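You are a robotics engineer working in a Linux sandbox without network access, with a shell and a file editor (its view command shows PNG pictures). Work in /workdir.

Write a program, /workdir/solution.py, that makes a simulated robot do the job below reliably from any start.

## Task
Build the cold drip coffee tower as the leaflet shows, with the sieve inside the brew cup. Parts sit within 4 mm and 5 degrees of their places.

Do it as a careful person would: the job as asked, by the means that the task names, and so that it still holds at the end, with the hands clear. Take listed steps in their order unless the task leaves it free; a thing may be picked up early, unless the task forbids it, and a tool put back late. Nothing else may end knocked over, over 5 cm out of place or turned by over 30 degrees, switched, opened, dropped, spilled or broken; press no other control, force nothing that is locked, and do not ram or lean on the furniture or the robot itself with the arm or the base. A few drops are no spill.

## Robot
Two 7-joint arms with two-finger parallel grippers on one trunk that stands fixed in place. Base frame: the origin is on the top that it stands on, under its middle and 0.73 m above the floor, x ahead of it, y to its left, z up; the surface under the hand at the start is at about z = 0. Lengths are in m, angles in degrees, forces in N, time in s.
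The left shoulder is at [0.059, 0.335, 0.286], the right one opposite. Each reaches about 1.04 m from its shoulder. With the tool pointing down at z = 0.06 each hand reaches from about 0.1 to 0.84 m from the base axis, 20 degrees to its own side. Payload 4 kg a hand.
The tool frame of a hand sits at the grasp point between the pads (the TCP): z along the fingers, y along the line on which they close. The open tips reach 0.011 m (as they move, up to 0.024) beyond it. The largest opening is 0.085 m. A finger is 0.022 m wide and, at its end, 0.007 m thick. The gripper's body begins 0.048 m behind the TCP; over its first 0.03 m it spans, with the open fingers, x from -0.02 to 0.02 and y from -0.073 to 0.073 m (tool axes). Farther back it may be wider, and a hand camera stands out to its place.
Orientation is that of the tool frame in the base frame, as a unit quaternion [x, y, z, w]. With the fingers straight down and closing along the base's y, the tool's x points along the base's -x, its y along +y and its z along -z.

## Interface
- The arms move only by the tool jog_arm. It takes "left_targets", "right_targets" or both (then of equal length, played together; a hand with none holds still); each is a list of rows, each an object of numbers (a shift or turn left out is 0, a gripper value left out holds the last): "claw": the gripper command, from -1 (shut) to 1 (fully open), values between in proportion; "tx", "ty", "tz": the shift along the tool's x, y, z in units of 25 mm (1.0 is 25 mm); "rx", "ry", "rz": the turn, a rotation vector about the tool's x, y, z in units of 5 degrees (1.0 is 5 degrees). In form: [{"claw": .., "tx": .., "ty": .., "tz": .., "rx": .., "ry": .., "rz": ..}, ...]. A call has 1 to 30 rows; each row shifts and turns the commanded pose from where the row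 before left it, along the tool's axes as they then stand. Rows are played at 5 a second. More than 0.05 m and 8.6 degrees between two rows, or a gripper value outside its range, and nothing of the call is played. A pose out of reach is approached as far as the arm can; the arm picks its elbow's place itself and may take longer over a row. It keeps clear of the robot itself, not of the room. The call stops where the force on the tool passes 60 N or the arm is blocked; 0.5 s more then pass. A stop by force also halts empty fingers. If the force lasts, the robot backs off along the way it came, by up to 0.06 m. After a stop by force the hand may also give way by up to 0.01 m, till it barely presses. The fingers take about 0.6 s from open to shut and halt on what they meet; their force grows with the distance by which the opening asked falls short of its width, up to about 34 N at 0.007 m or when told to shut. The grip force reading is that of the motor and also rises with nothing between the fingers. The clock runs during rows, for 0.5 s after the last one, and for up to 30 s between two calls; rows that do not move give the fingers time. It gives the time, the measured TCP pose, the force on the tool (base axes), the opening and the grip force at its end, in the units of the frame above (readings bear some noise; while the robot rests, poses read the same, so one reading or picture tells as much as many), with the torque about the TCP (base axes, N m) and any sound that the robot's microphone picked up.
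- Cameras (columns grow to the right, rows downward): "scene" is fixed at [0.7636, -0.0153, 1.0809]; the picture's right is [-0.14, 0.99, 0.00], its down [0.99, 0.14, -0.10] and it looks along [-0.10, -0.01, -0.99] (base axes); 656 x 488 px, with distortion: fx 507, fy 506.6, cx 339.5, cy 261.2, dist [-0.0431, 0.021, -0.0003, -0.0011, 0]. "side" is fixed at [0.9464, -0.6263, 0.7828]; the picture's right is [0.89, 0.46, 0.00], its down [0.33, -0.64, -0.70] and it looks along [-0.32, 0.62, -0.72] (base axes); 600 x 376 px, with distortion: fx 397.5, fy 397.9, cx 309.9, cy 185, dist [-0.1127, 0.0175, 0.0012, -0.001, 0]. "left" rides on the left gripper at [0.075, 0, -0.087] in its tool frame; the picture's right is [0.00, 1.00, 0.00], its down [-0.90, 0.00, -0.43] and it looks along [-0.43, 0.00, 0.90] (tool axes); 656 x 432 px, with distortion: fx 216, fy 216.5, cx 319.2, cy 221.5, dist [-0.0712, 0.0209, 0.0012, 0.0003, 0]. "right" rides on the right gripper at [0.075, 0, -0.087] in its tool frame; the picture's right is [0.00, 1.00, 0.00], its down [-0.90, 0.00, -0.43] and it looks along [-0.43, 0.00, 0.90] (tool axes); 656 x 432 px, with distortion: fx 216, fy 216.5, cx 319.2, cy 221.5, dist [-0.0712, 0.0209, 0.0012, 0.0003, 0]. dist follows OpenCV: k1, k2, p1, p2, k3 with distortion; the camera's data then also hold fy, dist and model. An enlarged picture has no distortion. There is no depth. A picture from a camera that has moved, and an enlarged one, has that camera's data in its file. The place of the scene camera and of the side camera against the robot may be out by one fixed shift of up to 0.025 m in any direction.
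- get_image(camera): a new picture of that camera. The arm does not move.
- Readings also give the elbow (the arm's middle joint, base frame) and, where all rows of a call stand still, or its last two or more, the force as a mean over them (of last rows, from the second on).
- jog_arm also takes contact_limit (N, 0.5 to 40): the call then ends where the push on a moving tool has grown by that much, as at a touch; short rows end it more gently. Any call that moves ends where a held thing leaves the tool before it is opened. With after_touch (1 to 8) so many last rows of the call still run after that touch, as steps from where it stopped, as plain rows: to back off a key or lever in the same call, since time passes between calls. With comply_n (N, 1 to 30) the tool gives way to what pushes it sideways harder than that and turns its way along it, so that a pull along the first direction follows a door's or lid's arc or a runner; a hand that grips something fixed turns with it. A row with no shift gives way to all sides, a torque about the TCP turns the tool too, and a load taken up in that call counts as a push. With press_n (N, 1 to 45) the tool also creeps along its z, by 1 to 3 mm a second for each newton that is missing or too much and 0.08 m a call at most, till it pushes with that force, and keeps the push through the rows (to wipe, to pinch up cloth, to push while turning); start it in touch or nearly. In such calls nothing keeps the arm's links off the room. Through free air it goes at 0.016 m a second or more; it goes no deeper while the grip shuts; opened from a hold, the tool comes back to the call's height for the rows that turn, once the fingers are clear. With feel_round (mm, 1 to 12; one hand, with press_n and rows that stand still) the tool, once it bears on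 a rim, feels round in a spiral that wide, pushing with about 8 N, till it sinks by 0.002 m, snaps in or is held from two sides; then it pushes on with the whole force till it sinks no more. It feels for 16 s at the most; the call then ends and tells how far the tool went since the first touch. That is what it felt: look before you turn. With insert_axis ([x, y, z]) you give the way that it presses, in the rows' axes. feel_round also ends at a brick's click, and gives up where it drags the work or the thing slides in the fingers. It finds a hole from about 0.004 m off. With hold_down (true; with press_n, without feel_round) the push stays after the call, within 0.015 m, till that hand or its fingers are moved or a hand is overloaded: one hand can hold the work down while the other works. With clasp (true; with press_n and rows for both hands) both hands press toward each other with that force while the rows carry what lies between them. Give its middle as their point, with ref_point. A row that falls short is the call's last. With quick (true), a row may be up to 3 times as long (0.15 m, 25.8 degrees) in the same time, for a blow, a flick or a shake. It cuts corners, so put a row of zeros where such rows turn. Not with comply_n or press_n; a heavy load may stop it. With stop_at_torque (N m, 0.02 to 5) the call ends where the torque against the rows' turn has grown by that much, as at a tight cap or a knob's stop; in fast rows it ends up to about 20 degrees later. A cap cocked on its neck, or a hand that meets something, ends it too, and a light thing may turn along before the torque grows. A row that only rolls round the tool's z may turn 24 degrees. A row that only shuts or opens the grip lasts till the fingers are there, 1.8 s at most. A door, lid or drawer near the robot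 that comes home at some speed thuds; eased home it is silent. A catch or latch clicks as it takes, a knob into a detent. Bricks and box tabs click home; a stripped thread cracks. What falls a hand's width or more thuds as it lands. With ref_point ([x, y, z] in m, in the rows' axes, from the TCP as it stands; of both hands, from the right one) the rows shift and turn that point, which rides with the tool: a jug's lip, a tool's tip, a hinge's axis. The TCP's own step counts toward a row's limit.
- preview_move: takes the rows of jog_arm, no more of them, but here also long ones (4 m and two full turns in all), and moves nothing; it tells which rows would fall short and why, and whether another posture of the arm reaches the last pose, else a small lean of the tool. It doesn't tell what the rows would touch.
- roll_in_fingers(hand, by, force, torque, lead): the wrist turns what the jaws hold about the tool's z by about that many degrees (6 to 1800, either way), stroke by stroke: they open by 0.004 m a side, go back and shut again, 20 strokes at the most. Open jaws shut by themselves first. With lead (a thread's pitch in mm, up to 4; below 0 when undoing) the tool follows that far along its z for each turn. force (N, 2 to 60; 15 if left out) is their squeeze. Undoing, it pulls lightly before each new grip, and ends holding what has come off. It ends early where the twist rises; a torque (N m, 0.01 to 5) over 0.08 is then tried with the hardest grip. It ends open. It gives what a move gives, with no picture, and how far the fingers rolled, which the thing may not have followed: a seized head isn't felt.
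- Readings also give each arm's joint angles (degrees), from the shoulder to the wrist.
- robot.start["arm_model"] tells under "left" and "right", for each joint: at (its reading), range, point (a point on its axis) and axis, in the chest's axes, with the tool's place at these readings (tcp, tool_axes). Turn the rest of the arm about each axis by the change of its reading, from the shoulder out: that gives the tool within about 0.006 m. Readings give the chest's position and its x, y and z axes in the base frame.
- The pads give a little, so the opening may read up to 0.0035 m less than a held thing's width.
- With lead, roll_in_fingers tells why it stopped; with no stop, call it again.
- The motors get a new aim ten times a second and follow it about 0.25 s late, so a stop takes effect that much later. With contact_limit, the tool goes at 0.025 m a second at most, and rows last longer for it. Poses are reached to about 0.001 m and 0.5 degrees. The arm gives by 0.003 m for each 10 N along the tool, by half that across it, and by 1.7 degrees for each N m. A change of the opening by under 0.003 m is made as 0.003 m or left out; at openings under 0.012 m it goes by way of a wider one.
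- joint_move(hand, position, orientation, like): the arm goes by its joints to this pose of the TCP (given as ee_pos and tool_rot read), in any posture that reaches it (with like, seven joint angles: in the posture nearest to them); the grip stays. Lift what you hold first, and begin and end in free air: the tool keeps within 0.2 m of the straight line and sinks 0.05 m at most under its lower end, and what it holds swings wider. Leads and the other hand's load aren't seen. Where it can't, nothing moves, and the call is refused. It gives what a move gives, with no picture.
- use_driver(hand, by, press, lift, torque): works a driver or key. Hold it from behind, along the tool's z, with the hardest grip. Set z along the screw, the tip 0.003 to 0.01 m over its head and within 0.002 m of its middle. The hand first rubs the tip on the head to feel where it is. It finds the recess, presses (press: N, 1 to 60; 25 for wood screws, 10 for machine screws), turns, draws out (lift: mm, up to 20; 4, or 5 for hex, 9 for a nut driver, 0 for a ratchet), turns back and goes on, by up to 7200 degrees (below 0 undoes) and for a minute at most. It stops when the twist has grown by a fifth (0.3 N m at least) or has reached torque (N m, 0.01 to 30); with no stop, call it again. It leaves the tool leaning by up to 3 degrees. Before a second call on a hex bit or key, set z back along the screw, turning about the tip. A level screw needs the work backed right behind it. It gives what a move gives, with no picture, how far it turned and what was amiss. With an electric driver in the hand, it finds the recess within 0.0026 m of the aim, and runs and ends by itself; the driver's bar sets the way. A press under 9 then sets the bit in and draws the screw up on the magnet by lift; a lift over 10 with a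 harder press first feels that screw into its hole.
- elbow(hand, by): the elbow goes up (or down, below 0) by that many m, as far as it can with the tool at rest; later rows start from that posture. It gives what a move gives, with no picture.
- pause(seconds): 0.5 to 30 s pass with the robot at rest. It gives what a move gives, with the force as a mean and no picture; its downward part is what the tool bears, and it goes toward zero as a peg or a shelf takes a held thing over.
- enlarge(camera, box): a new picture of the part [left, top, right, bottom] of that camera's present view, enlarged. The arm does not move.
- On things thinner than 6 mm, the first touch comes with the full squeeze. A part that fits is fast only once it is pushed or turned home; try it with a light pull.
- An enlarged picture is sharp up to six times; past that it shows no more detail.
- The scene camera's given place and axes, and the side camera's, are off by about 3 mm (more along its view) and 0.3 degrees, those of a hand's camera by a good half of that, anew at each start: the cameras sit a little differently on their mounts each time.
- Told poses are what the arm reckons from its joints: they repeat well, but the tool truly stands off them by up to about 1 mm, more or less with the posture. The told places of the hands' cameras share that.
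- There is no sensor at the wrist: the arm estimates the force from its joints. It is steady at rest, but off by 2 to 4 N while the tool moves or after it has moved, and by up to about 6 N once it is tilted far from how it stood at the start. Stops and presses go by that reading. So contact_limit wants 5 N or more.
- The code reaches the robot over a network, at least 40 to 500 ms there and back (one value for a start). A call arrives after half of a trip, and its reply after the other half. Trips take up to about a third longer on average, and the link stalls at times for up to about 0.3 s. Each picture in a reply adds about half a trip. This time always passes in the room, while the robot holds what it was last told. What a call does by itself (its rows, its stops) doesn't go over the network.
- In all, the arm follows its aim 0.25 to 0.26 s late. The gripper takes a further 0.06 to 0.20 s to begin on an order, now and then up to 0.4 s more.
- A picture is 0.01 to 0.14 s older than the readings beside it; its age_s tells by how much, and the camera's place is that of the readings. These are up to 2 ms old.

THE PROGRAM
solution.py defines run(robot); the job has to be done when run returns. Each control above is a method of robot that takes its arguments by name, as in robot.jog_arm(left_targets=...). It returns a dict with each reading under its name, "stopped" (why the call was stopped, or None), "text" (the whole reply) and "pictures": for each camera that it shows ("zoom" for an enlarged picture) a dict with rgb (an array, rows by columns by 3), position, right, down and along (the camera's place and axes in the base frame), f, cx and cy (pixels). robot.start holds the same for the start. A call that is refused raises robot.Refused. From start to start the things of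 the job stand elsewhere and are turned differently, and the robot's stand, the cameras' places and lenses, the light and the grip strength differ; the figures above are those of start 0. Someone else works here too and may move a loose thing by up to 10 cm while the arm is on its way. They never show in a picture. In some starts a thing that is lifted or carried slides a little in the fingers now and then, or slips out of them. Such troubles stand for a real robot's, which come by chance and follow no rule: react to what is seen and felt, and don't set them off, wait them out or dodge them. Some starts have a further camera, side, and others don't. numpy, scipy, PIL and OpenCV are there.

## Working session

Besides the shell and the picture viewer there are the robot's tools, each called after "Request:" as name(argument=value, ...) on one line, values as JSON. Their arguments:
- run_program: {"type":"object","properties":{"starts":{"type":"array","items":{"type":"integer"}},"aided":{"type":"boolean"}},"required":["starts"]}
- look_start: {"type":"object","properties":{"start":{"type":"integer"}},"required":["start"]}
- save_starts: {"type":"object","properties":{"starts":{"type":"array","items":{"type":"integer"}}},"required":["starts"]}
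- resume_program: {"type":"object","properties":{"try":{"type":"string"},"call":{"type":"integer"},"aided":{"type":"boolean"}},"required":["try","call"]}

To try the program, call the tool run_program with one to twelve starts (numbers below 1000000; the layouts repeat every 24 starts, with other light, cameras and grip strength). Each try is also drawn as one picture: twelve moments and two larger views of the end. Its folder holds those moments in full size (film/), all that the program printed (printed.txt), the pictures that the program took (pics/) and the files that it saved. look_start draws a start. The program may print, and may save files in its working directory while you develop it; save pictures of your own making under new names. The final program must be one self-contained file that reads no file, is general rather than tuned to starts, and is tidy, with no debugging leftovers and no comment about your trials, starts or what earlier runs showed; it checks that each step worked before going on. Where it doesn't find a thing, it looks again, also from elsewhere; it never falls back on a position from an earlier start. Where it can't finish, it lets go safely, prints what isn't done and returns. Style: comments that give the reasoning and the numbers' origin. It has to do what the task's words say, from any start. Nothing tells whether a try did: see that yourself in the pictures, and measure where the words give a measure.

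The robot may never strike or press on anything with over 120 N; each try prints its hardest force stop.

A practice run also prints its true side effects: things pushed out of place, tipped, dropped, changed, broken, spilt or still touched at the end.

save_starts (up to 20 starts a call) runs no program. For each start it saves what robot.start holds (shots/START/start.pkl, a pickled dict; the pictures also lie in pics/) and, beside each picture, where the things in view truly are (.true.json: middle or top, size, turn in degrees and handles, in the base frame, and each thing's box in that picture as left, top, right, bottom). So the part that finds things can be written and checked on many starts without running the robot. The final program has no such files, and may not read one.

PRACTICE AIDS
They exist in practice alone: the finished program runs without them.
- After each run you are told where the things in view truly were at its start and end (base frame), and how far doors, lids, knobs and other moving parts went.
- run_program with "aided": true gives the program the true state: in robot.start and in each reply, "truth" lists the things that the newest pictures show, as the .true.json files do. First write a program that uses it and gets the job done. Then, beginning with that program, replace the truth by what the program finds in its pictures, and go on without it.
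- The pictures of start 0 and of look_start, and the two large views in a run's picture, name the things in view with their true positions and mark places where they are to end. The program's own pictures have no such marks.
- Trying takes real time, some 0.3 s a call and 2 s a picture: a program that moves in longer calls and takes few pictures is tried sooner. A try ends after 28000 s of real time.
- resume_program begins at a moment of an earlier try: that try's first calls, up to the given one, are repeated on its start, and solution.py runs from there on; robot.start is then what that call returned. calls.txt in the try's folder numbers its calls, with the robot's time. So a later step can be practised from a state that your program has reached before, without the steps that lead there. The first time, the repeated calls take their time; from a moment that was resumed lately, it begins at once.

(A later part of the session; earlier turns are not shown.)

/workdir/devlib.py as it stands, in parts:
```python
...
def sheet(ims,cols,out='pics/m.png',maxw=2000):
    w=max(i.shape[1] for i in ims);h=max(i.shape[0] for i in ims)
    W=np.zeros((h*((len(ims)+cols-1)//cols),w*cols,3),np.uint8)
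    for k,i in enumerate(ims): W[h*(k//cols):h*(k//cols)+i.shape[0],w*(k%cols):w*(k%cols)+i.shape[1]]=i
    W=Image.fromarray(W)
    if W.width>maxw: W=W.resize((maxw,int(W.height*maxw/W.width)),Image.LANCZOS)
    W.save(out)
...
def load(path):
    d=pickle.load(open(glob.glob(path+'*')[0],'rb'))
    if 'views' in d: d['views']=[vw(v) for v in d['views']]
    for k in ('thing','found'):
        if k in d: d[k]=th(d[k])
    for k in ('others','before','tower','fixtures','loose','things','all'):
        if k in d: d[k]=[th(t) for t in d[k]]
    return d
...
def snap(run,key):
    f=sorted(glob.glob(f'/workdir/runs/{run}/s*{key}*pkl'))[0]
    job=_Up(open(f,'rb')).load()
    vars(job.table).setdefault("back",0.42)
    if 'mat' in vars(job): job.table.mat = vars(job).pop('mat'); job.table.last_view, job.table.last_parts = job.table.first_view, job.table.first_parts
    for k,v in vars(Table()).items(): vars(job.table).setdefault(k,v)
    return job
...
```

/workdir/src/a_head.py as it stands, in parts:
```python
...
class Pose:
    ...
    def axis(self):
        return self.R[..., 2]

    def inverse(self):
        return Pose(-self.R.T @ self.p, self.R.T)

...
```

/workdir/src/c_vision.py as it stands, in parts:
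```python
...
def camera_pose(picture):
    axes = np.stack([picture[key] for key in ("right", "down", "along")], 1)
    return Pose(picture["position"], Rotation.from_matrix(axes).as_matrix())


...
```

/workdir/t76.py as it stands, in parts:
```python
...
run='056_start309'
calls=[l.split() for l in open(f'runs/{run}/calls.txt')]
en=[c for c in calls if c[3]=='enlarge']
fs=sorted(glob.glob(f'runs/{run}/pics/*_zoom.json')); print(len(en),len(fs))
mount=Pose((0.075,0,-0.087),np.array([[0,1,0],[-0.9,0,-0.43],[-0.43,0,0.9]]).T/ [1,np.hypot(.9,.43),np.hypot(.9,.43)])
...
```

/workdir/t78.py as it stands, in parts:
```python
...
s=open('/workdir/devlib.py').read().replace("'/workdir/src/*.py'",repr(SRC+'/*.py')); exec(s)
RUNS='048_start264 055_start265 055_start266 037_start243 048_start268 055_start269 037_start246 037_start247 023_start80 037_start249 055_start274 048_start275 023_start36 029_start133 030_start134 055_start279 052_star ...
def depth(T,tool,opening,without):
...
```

View /workdir/runs/057_start309/film.png

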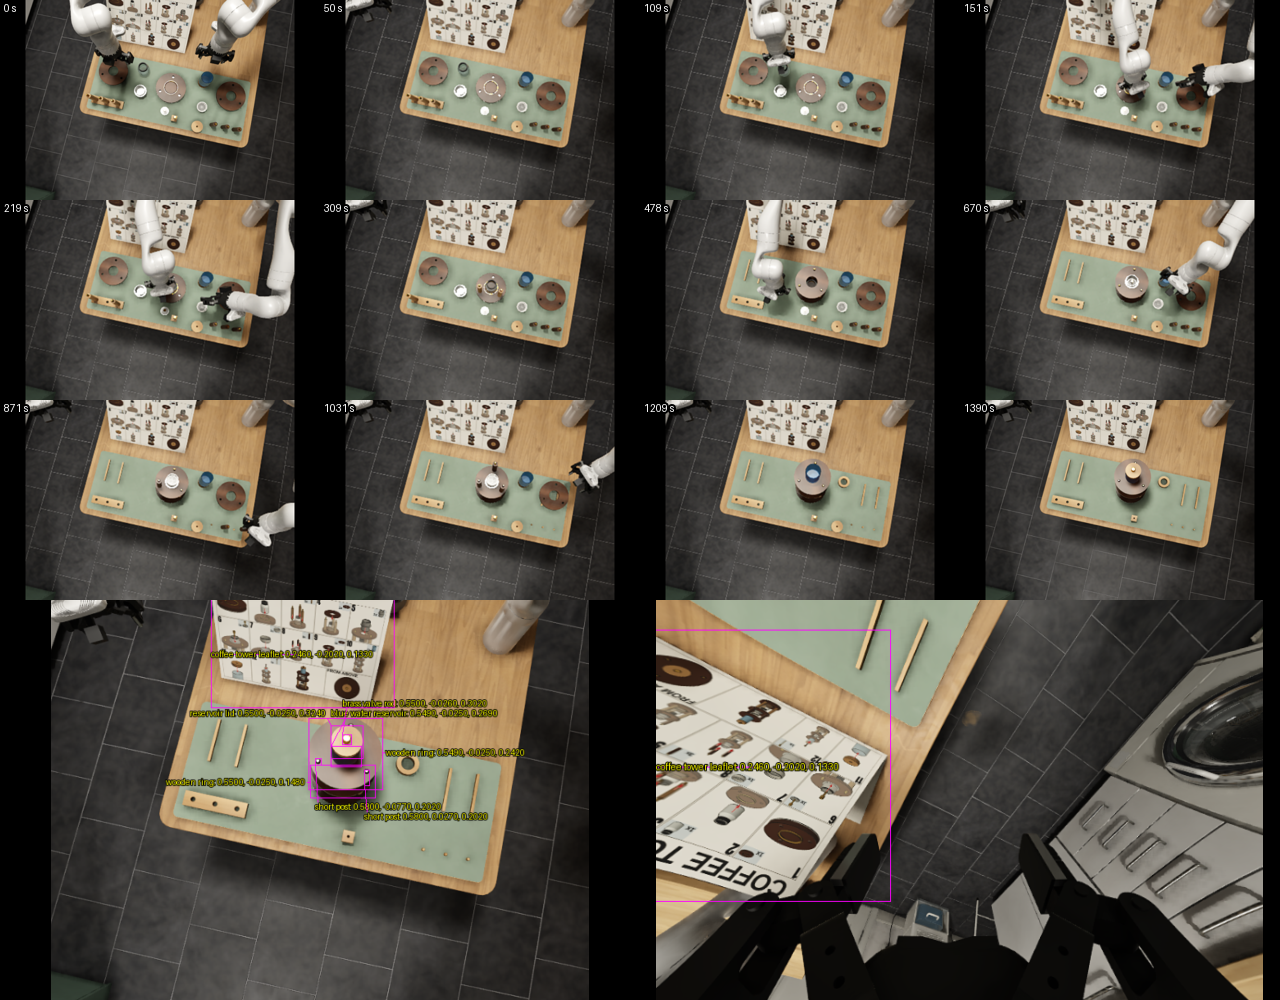

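Request:
run_program(starts=[320,321,322,323,324,325])

```text
start 320: the program ran to its end; ended at 1500 s after 747 calls; force stops 0; side effects: none; picture: runs/058_start320/film.png
truly, at the start (base frame, m): long post middle [0.695, -0.275, 0.085], turned 90.0 degrees; short post middle [0.695, 0.225, 0.058], turned 90.0 degrees; long post middle [0.695, -0.335, 0.085], turned 90.0 degrees; short post middle [0.695, 0.285, 0.058], turned 90.0 degrees; long post middle [0.695, -0.395, 0.085], turned 90.0 degrees; short post middle [0.695, 0.345, 0.058], turned 90.0 degrees; wooden ring middle [0.525, -0.345, 0.023], turned 90.0 degrees; wooden ring middle [0.525, 0.295, 0.023], turned 90.0 degrees; small carafe middle [0.508, -0.217, 0.049], turned -93.0 degrees; steel brew cup middle [0.59, -0.19, 0.038], turned 90.0 degrees; coffee sieve middle [0.691, -0.086, 0.03], turned 92.0 degrees; white drip dish middle [0.625, 0.131, 0.019], turned 169.0 degrees; blue water reservoir middle [0.48, 0.14, 0.061], turned 90.0 degrees; reservoir lid middle [0.708, 0.147, 0.018], turned -101.0 degrees; brass valve rod middle [0.704, 0.026, 0.057], turned 90.0 degrees; tower base middle [0.55, -0.025, 0.021], turned 90.0 degrees
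truly, at the end (base frame, m): long post middle [0.49, -0.026, 0.09], turned 120.0 degrees; short post middle [0.579, 0.026, 0.202], turned 37.0 degrees; long post middle [0.58, -0.077, 0.09], turned 83.0 degrees; short post middle [0.49, -0.026, 0.202], turned 60.0 degrees; long post middle [0.58, 0.026, 0.09], turned 128.0 degrees; short post middle [0.579, -0.077, 0.202], turned 83.0 degrees; wooden ring middle [0.55, -0.025, 0.148], turned 90.0 degrees; wooden ring middle [0.549, -0.025, 0.242], turned 91.0 degrees; small carafe middle [0.55, -0.025, 0.069], turned -77.0 degrees; steel brew cup middle [0.55, -0.024, 0.15], turned 105.0 degrees; coffee sieve middle [0.551, -0.024, 0.146], turned 120.0 degrees; white drip dish middle [0.55, -0.024, 0.184], turned 155.0 degrees; blue water reservoir middle [0.55, -0.025, 0.269], turned 15.0 degrees; reservoir lid middle [0.55, -0.024, 0.324], turned -85.0 degrees; brass valve rod middle [0.55, -0.025, 0.302], turned 113.0 degrees
Trouble: the sieve has just been moved.
The tower is built.

start 321: the program ran to its end; ended at 1345 s after 875 calls; force stops 0; side effects: none; picture: runs/058_start321/film.png
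truly, at the start (base frame, m): long post middle [0.695, -0.275, 0.085], turned 90.0 degrees; short post middle [0.695, 0.225, 0.058], turned 90.0 degrees; long post middle [0.695, -0.335, 0.085], turned 90.0 degrees; short post middle [0.695, 0.285, 0.058], turned 90.0 degrees; long post middle [0.695, -0.395, 0.085], turned 90.0 degrees; short post middle [0.695, 0.345, 0.058], turned 90.0 degrees; wooden ring middle [0.525, -0.345, 0.023], turned 90.0 degrees; wooden ring middle [0.525, 0.295, 0.023], turned 90.0 degrees; small carafe middle [0.493, -0.178, 0.049], turned 178.0 degrees; steel brew cup middle [0.59, -0.19, 0.038], turned 90.0 degrees; coffee sieve middle [0.692, -0.199, 0.03], turned 132.0 degrees; white drip dish middle [0.623, 0.147, 0.019], turned 175.0 degrees; blue water reservoir middle [0.546, 0.122, 0.06], turned 7.0 degrees; reservoir lid middle [0.702, -0.057, 0.018], turned -141.0 degrees; brass valve rod middle [0.704, 0.026, 0.057], turned 90.0 degrees; tower base middle [0.55, -0.025, 0.021], turned 90.0 degrees
truly, at the end (base frame, m): long post middle [0.58, 0.027, 0.09], turned 112.0 degrees; short post middle [0.58, -0.077, 0.202], turned 30.0 degrees; long post middle [0.58, -0.077, 0.09], turned 75.0 degrees; short post middle [0.489, -0.025, 0.202], turned 53.0 degrees; long post middle [0.49, -0.025, 0.09], turned 121.0 degrees; short post middle [0.579, 0.027, 0.202], turned 90.0 degrees; wooden ring middle [0.55, -0.025, 0.148], turned 90.0 degrees; wooden ring middle [0.549, -0.025, 0.242], turned 90.0 degrees; small carafe middle [0.55, -0.025, 0.069], turned -166.0 degrees; steel brew cup middle [0.55, -0.024, 0.15], turned 112.0 degrees; coffee sieve middle [0.55, -0.025, 0.146], turned 146.0 degrees; white drip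 dish middle [0.55, -0.024, 0.184], turned 154.0 degrees; blue water reservoir middle [0.549, -0.024, 0.269], turned -57.0 degrees; reservoir lid middle [0.549, -0.024, 0.324], turned 170.0 degrees; brass valve rod middle [0.549, -0.024, 0.302], turned 112.0 degrees; coffee tower leaflet middle [0.268, -0.199, 0.133], turned 97.0 degrees
Trouble: the reservoir slipped out of the fingers.
Trouble: the reservoir slipped out of the fingers.
Trouble: the left arm was stopped: stopped in row 4 (left hand): the held thing left the tool; the commanded pose is now the measured one.
Trouble: the reservoir slipped out of the fingers.
The tower is built.

start 322: the program ran to its end; ended at 1060 s after 697 calls; force stops 0; side effects: none; picture: runs/058_start322/film.png
truly, at the start (base frame, m): long post middle [0.695, -0.275, 0.085], turned 90.0 degrees; short post middle [0.695, 0.225, 0.058], turned 90.0 degrees; long post middle [0.695, -0.335, 0.085], turned 90.0 degrees; short post middle [0.695, 0.285, 0.058], turned 90.0 degrees; long post middle [0.695, -0.395, 0.085], turned 90.0 degrees; short post middle [0.695, 0.345, 0.058], turned 90.0 degrees; wooden ring middle [0.525, -0.345, 0.023], turned 90.0 degrees; wooden ring middle [0.525, 0.295, 0.023], turned 90.0 degrees; small carafe middle [0.48, -0.19, 0.049], turned 90.0 degrees; steel brew cup middle [0.574, -0.165, 0.038], turned -128.0 degrees; coffee sieve middle [0.733, -0.073, 0.03], turned 124.0 degrees; white drip dish middle [0.563, 0.11, 0.019], turned -146.0 degrees; blue water reservoir middle [0.48, 0.14, 0.061], turned 90.0 degrees; reservoir lid middle [0.677, 0.155, 0.018], turned 104.0 degrees; brass valve rod middle [0.704, 0.026, 0.057], turned 90.0 degrees; coffee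 tower leaflet middle [0.257, -0.199, 0.133], turned 84.0 degrees
truly, at the end (base frame, m): long post middle [0.58, 0.027, 0.09], turned 113.0 degrees; short post middle [0.58, -0.077, 0.202], turned 31.0 degrees; long post middle [0.58, -0.077, 0.09], turned 150.0 degrees; short post middle [0.58, 0.027, 0.202], turned 37.0 degrees; long post middle [0.49, -0.025, 0.09], turned 128.0 degrees; short post middle [0.49, -0.025, 0.202], turned 52.0 degrees; wooden ring middle [0.55, -0.025, 0.148], turned 90.0 degrees; wooden ring middle [0.55, -0.025, 0.242], turned 90.0 degrees; small carafe middle [0.55, -0.025, 0.069], turned 105.0 degrees; steel brew cup middle [0.55, -0.024, 0.15], turned -22.0 degrees; coffee sieve middle [0.55, -0.025, 0.146], turned 130.0 degrees; white drip dish middle [0.551, -0.024, 0.184], turned -116.0 degrees; blue water reservoir middle [0.549, -0.024, 0.269], turned 23.0 degrees; reservoir lid middle [0.55, -0.024, 0.324], turned 118.0 degrees; brass valve rod middle [0.551, -0.023, 0.302], turned 121.0 degrees; coffee tower leaflet middle [0.257, -0.199, 0.133], turned 84.0 degrees
The tower is built.

start 323: the program ran to its end; ended at 1281 s after 824 calls; force stops 0; side effects: none; picture: runs/058_start323/film.png
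truly, at the start (base frame, m): long post middle [0.695, -0.175, 0.085], turned 90.0 degrees; short post middle [0.695, 0.325, 0.058], turned 90.0 degrees; long post middle [0.695, -0.235, 0.085], turned 90.0 degrees; short post middle [0.695, 0.385, 0.058], turned 90.0 degrees; long post middle [0.695, -0.295, 0.085], turned 90.0 degrees; short post middle [0.695, 0.445, 0.058], turned 90.0 degrees; wooden ring middle [0.525, -0.245, 0.023], turned 90.0 degrees; wooden ring middle [0.525, 0.395, 0.023], turned 90.0 degrees; small carafe middle [0.484, -0.116, 0.049], turned -99.0 degrees; steel brew cup middle [0.617, -0.114, 0.038], turned 4.0 degrees; coffee sieve middle [0.712, -0.127, 0.03], turned -95.0 degrees; white drip dish middle [0.624, 0.231, 0.019], turned -168.0 degrees; blue water reservoir middle [0.578, 0.182, 0.037], turned -116.0 degrees; reservoir lid middle [0.71, 0.261, 0.018], turned 0.0 degrees; brass valve rod middle [0.704, 0.126, 0.057], turned 90.0 degrees
truly, at the end (base frame, m): long post middle [0.49, 0.075, 0.09], turned 112.0 degrees; short post middle [0.49, 0.075, 0.202], turned 68.0 degrees; long post middle [0.58, 0.127, 0.09], turned 97.0 degrees; short post middle [0.58, 0.128, 0.202], turned 38.0 degrees; long post middle [0.58, 0.023, 0.09], turned 90.0 degrees; short post middle [0.579, 0.023, 0.202], turned 23.0 degrees; wooden ring middle [0.549, 0.075, 0.242], turned 90.0 degrees; wooden ring middle [0.549, 0.075, 0.148], turned -30.0 degrees; small carafe middle [0.549, 0.075, 0.069], turned -47.0 degrees; steel brew cup middle [0.549, 0.075, 0.15], turned 27.0 degrees; coffee sieve middle [0.55, 0.076, 0.146], turned -71.0 degrees; white drip dish middle [0.55, 0.075, 0.184], turned 169.0 degrees; blue water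 reservoir middle [0.549, 0.076, 0.269], turned 175.0 degrees; reservoir lid middle [0.549, 0.076, 0.324], turned -23.0 degrees; brass valve rod middle [0.55, 0.076, 0.302], turned 120.0 degrees
Trouble: the right arm has no place to look from.
Trouble: the right arm has no place to look from.
Trouble: the right arm has no place to look from.
The tower is built.

start 324: the program ran to its end; ended at 1025 s after 689 calls; force stops 0; side effects: none; picture: runs/058_start324/film.png
truly, at the start (base frame, m): long post middle [0.695, -0.325, 0.085], turned 90.0 degrees; short post middle [0.695, 0.175, 0.058], turned 90.0 degrees; long post middle [0.695, -0.385, 0.085], turned 90.0 degrees; short post middle [0.695, 0.235, 0.058], turned 90.0 degrees; long post middle [0.695, -0.445, 0.085], turned 90.0 degrees; short post middle [0.695, 0.295, 0.058], turned 90.0 degrees; wooden ring middle [0.525, -0.395, 0.023], turned 90.0 degrees; wooden ring middle [0.525, 0.245, 0.023], turned 90.0 degrees; small carafe middle [0.48, -0.24, 0.049], turned 90.0 degrees; steel brew cup middle [0.563, -0.253, 0.038], turned 90.0 degrees; coffee sieve middle [0.703, -0.165, 0.03], turned 68.0 degrees; white drip dish middle [0.588, 0.06, 0.019], turned 87.0 degrees; blue water reservoir middle [0.48, 0.09, 0.061], turned 90.0 degrees; reservoir lid middle [0.725, 0.099, 0.018], turned 53.0 degrees; brass valve rod middle [0.704, -0.024, 0.057], turned 90.0 degrees; coffee tower leaflet middle [0.238, -0.259, 0.133], turned 90.0 degrees
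truly, at the end (base frame, m): long post middle [0.58, -0.024, 0.09], turned 120.0 degrees; short post middle [0.579, -0.127, 0.202], turned 99.0 degrees; long post middle [0.58, -0.127, 0.09], turned 142.0 degrees; short post middle [0.58, -0.024, 0.202], turned 30.0 degrees; long post middle [0.49, -0.075, 0.09], turned 121.0 degrees; short post middle [0.49, -0.075, 0.202], turned 45.0 degrees; wooden ring middle [0.549, -0.076, 0.148], turned 90.0 degrees; wooden ring middle [0.55, -0.076, 0.242], turned 89.0 degrees; small carafe middle [0.55, -0.076, 0.069], turned 111.0 degrees; steel brew cup middle [0.55, -0.076, 0.15], turned 105.0 degrees; coffee sieve middle [0.549, -0.075, 0.146], turned 79.0 degrees; white drip dish middle [0.55, -0.075, 0.184], turned 132.0 degrees; blue water reservoir middle [0.549, -0.075, 0.269], turned 30.0 degrees; reservoir lid middle [0.55, -0.075, 0.324], turned 6.0 degrees; brass valve rod middle [0.55, -0.076, 0.302], turned 111.0 degrees; coffee tower leaflet middle [0.238, -0.259, 0.133], turned 90.0 degrees
The tower is built.

start 325: the program ran to its end; ended at 1216 s after 748 calls; force stops 0; side effects: none; picture: runs/058_start325/film.png
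truly, at the start (base frame, m): long post middle [0.695, -0.175, 0.085], turned 90.0 degrees; short post middle [0.695, 0.325, 0.058], turned 90.0 degrees; long post middle [0.695, -0.235, 0.085], turned 90.0 degrees; short post middle [0.695, 0.385, 0.058], turned 90.0 degrees; long post middle [0.695, -0.295, 0.085], turned 90.0 degrees; short post middle [0.695, 0.445, 0.058], turned 90.0 degrees; wooden ring middle [0.525, -0.245, 0.023], turned 90.0 degrees; wooden ring middle [0.525, 0.395, 0.023], turned 90.0 degrees; small carafe middle [0.48, -0.09, 0.049], turned 90.0 degrees; steel brew cup middle [0.61, -0.103, 0.038], turned 113.0 degrees; coffee sieve middle [0.696, -0.114, 0.03], turned -75.0 degrees; white drip dish middle [0.595, 0.198, 0.019], turned -91.0 degrees; blue water reservoir middle [0.478, 0.228, 0.061], turned -42.0 degrees; reservoir lid middle [0.733, 0.24, 0.018], turned -95.0 degrees; brass valve rod middle [0.704, 0.126, 0.057], turned 90.0 degrees; tower base middle [0.55, 0.075, 0.021], turned 90.0 degrees
truly, at the end (base frame, m): long post middle [0.58, 0.127, 0.09], turned 113.0 degrees; short post middle [0.49, 0.074, 0.202], turned 67.0 degrees; long post middle [0.58, 0.023, 0.09], turned 82.0 degrees; short post middle [0.581, 0.127, 0.202], turned 30.0 degrees; long post middle [0.49, 0.075, 0.09], turned 128.0 degrees; short post middle [0.58, 0.023, 0.202], turned 23.0 degrees; wooden ring middle [0.55, 0.075, 0.242], turned 90.0 degrees; wooden ring middle [0.55, 0.075, 0.148], turned 90.0 degrees; small carafe middle [0.551, 0.074, 0.069], turned 104.0 degrees; steel brew cup middle [0.549, 0.075, 0.15], turned 128.0 degrees; coffee sieve middle [0.549, 0.074, 0.146], turned -53.0 degrees; white drip dish middle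 [0.55, 0.075, 0.184], turned -129.0 degrees; blue water reservoir middle [0.549, 0.075, 0.269], turned -101.0 degrees; reservoir lid middle [0.55, 0.075, 0.324], turned -110.0 degrees; brass valve rod middle [0.55, 0.075, 0.302], turned 119.0 degrees
Trouble: the lid slipped out of the fingers.
The tower is built.
```

```bash
cd /workdir && ls runs/058_start321/film runs/058_start323/film
```

```text
runs/058_start321/film:
00_0s.png
01_44s.png
02_95s.png
03_168s.png
04_234s.png
05_329s.png
06_456s.png
07_627s.png
08_817s.png
09_1012s.png
10_1183s.png
11_1345s.png

runs/058_start323/film:
00_0s.png
01_49s.png
02_108s.png
03_161s.png
04_230s.png
05_322s.png
06_398s.png
07_548s.png
08_757s.png
09_937s.png
10_1097s.png
11_1281s.png
```

View /workdir/runs/058_start321/film.png

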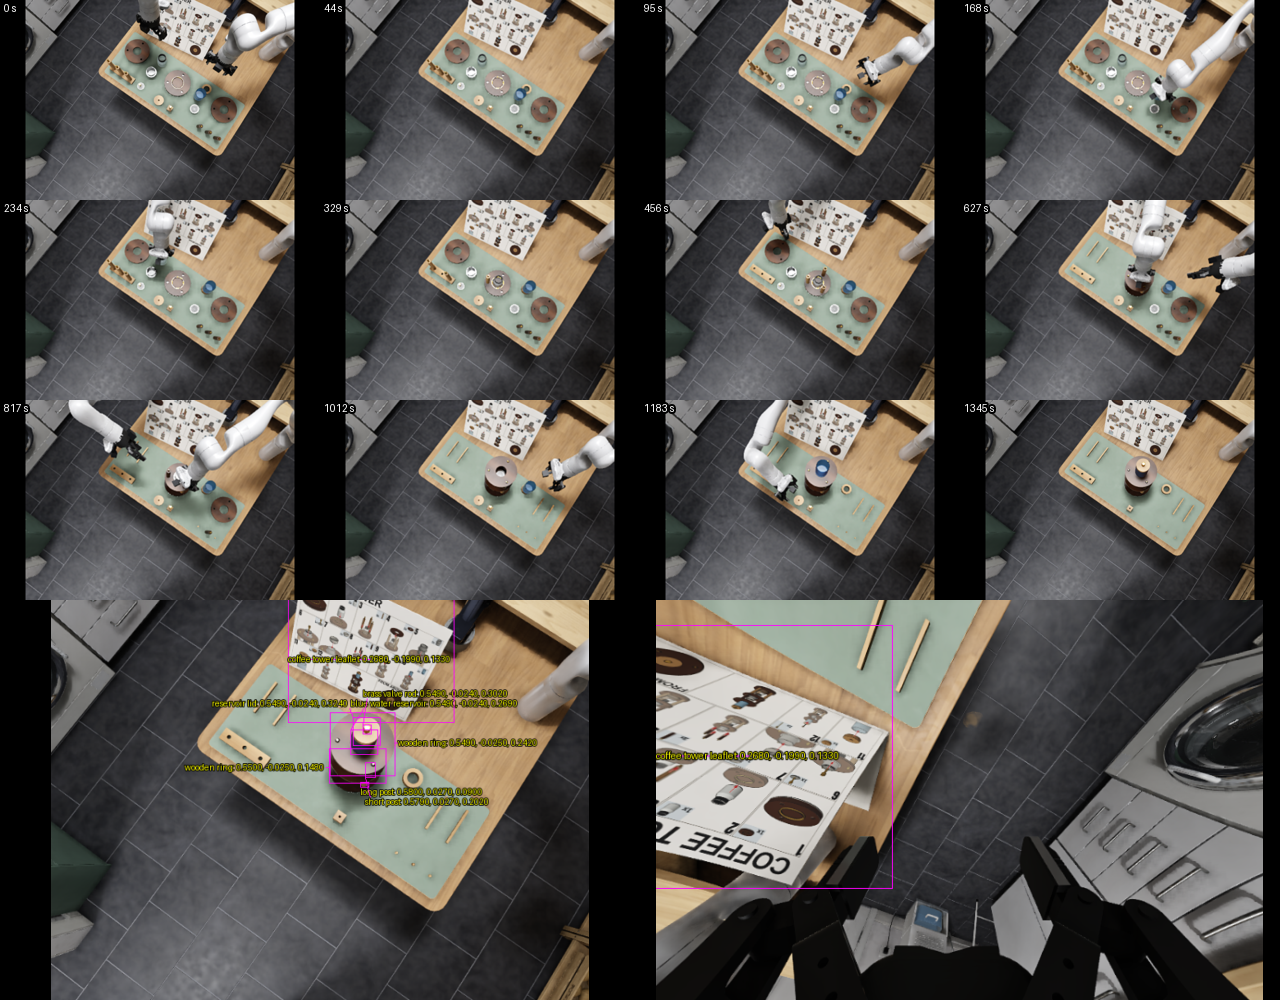

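View /workdir/runs/058_start323/film.png

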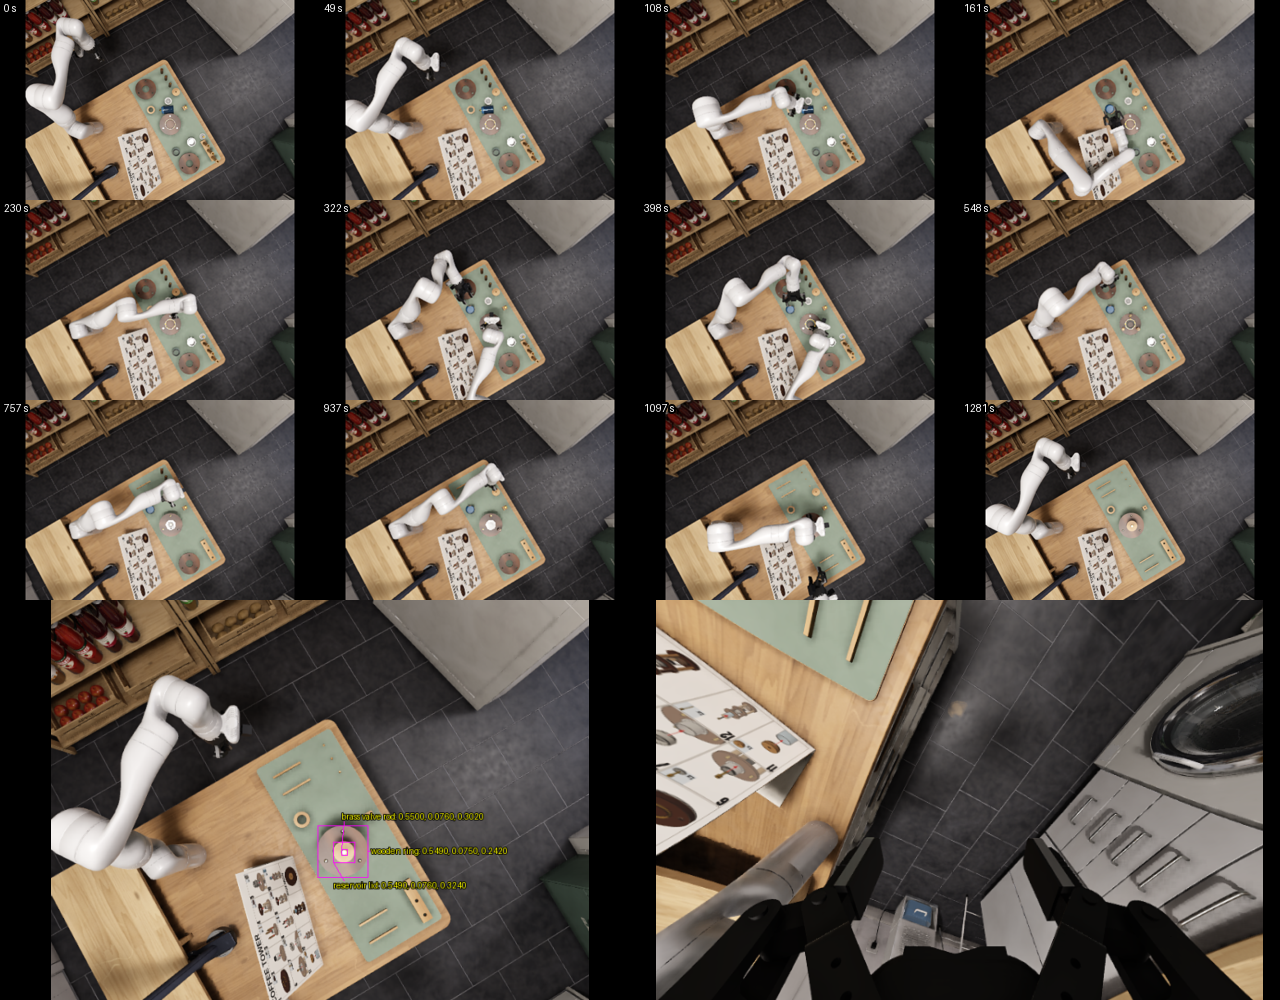

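```bash
cd /workdir && cat > t80.py <<'E'
from devlib import *
run=sys.argv[1]; lo,hi=map(float,sys.argv[2:4])
calls=[l.split() for l in open(f'runs/{run}/calls.txt')]
en=[c for c in calls if c[3]=='enlarge']
fs=sorted(glob.glob(f'runs/{run}/pics/*_zoom.json'),key=lambda f:int(os.path.basename(f).split('_')[0])); print(len(en),len(fs))
mount=snap('048_start275','step6').arms[1].mount; ims=[]
for c,f in zip(en,fs):
    if lo<float(c[1])<hi:
        p=json.load(open(f))
        if p['position'][2]>0.8: continue
        eye=camera_pose({k:np.array(v) for k,v in p.items() if k in('position','right','down','along')})
        t=eye*mount.inverse(); print(c[0],c[1],os.path.basename(f),'tool',(t.p*1000).round(),'axis',t.axis.round(2))
        im=np.array(Image.open(f.replace('.json','.png')).convert('RGB').resize((328,216))); cv2.putText(im,c[1],(3,16),0,0.6,(255,255,0),2); ims.append(im)
sheet(ims[:36],6)
E
python t80.py 058_start321 960 1150
```

```text
333 333
648 967.0 700_zoom.json tool [412. 178. 209.] axis [ 0.21  0.16 -0.96]
653 974.0 705_zoom.json tool [461. 129. 189.] axis [ 0.21  0.16 -0.96]
657 978.7 709_zoom.json tool [470. 136. 151.] axis [ 0.2   0.16 -0.97]
676 1011.7 729_zoom.json tool [435. 191. 220.] axis [ 0.13 -0.15 -0.98]
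678 1013.6 731_zoom.json tool [486. 142. 201.] axis [ 0.13 -0.15 -0.98]
680 1017.7 733_zoom.json tool [563. 248. 252.] axis [-0.12 -0.44 -0.89]
683 1023.9 736_zoom.json tool [ 563. -293.  253.] axis [-0.13  0.43 -0.89]
687 1033.2 740_zoom.json tool [414. 179. 209.] axis [ 0.21  0.17 -0.96]
692 1040.3 745_zoom.json tool [462. 130. 189.] axis [ 0.2   0.16 -0.97]
696 1044.9 749_zoom.json tool [470. 137. 151.] axis [ 0.21  0.16 -0.96]
715 1077.4 769_zoom.json tool [431. 194. 221.] axis [ 0.13 -0.15 -0.98]
718 1080.8 772_zoom.json tool [484. 145. 201.] axis [ 0.13 -0.14 -0.98]
720 1084.8 774_zoom.json tool [565. 248. 251.] axis [-0.13 -0.43 -0.89]
723 1091.0 777_zoom.json tool [ 563. -291.  254.] axis [-0.13  0.44 -0.89]
728 1101.9 782_zoom.json tool [512. 178. 209.] axis [ 0.16  0.21 -0.96]
732 1107.5 786_zoom.json tool [464. 128. 189.] axis [ 0.16  0.21 -0.96]
736 1112.1 790_zoom.json tool [470. 138. 151.] axis [ 0.16  0.2  -0.97]
745 1131.6 800_zoom.json tool [549. -21. 371.] axis [ 0.25 -0.06 -0.96]
746 1131.7 801_zoom.json tool [ 492. -275.  341.] axis [-0.01  0.64 -0.77]
749 1136.3 804_zoom.json tool [552. -23. 346.] axis [ 0.24 -0.07 -0.97]
750 1136.4 805_zoom.json tool [ 492. -275.  341.] axis [-0.01  0.64 -0.77]
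755 1144.9 810_zoom.json tool [551. -22. 312.] axis [ 0.24 -0.07 -0.97]
756 1145.0 811_zoom.json tool [ 492. -275.  341.] axis [-0.01  0.64 -0.77]
```

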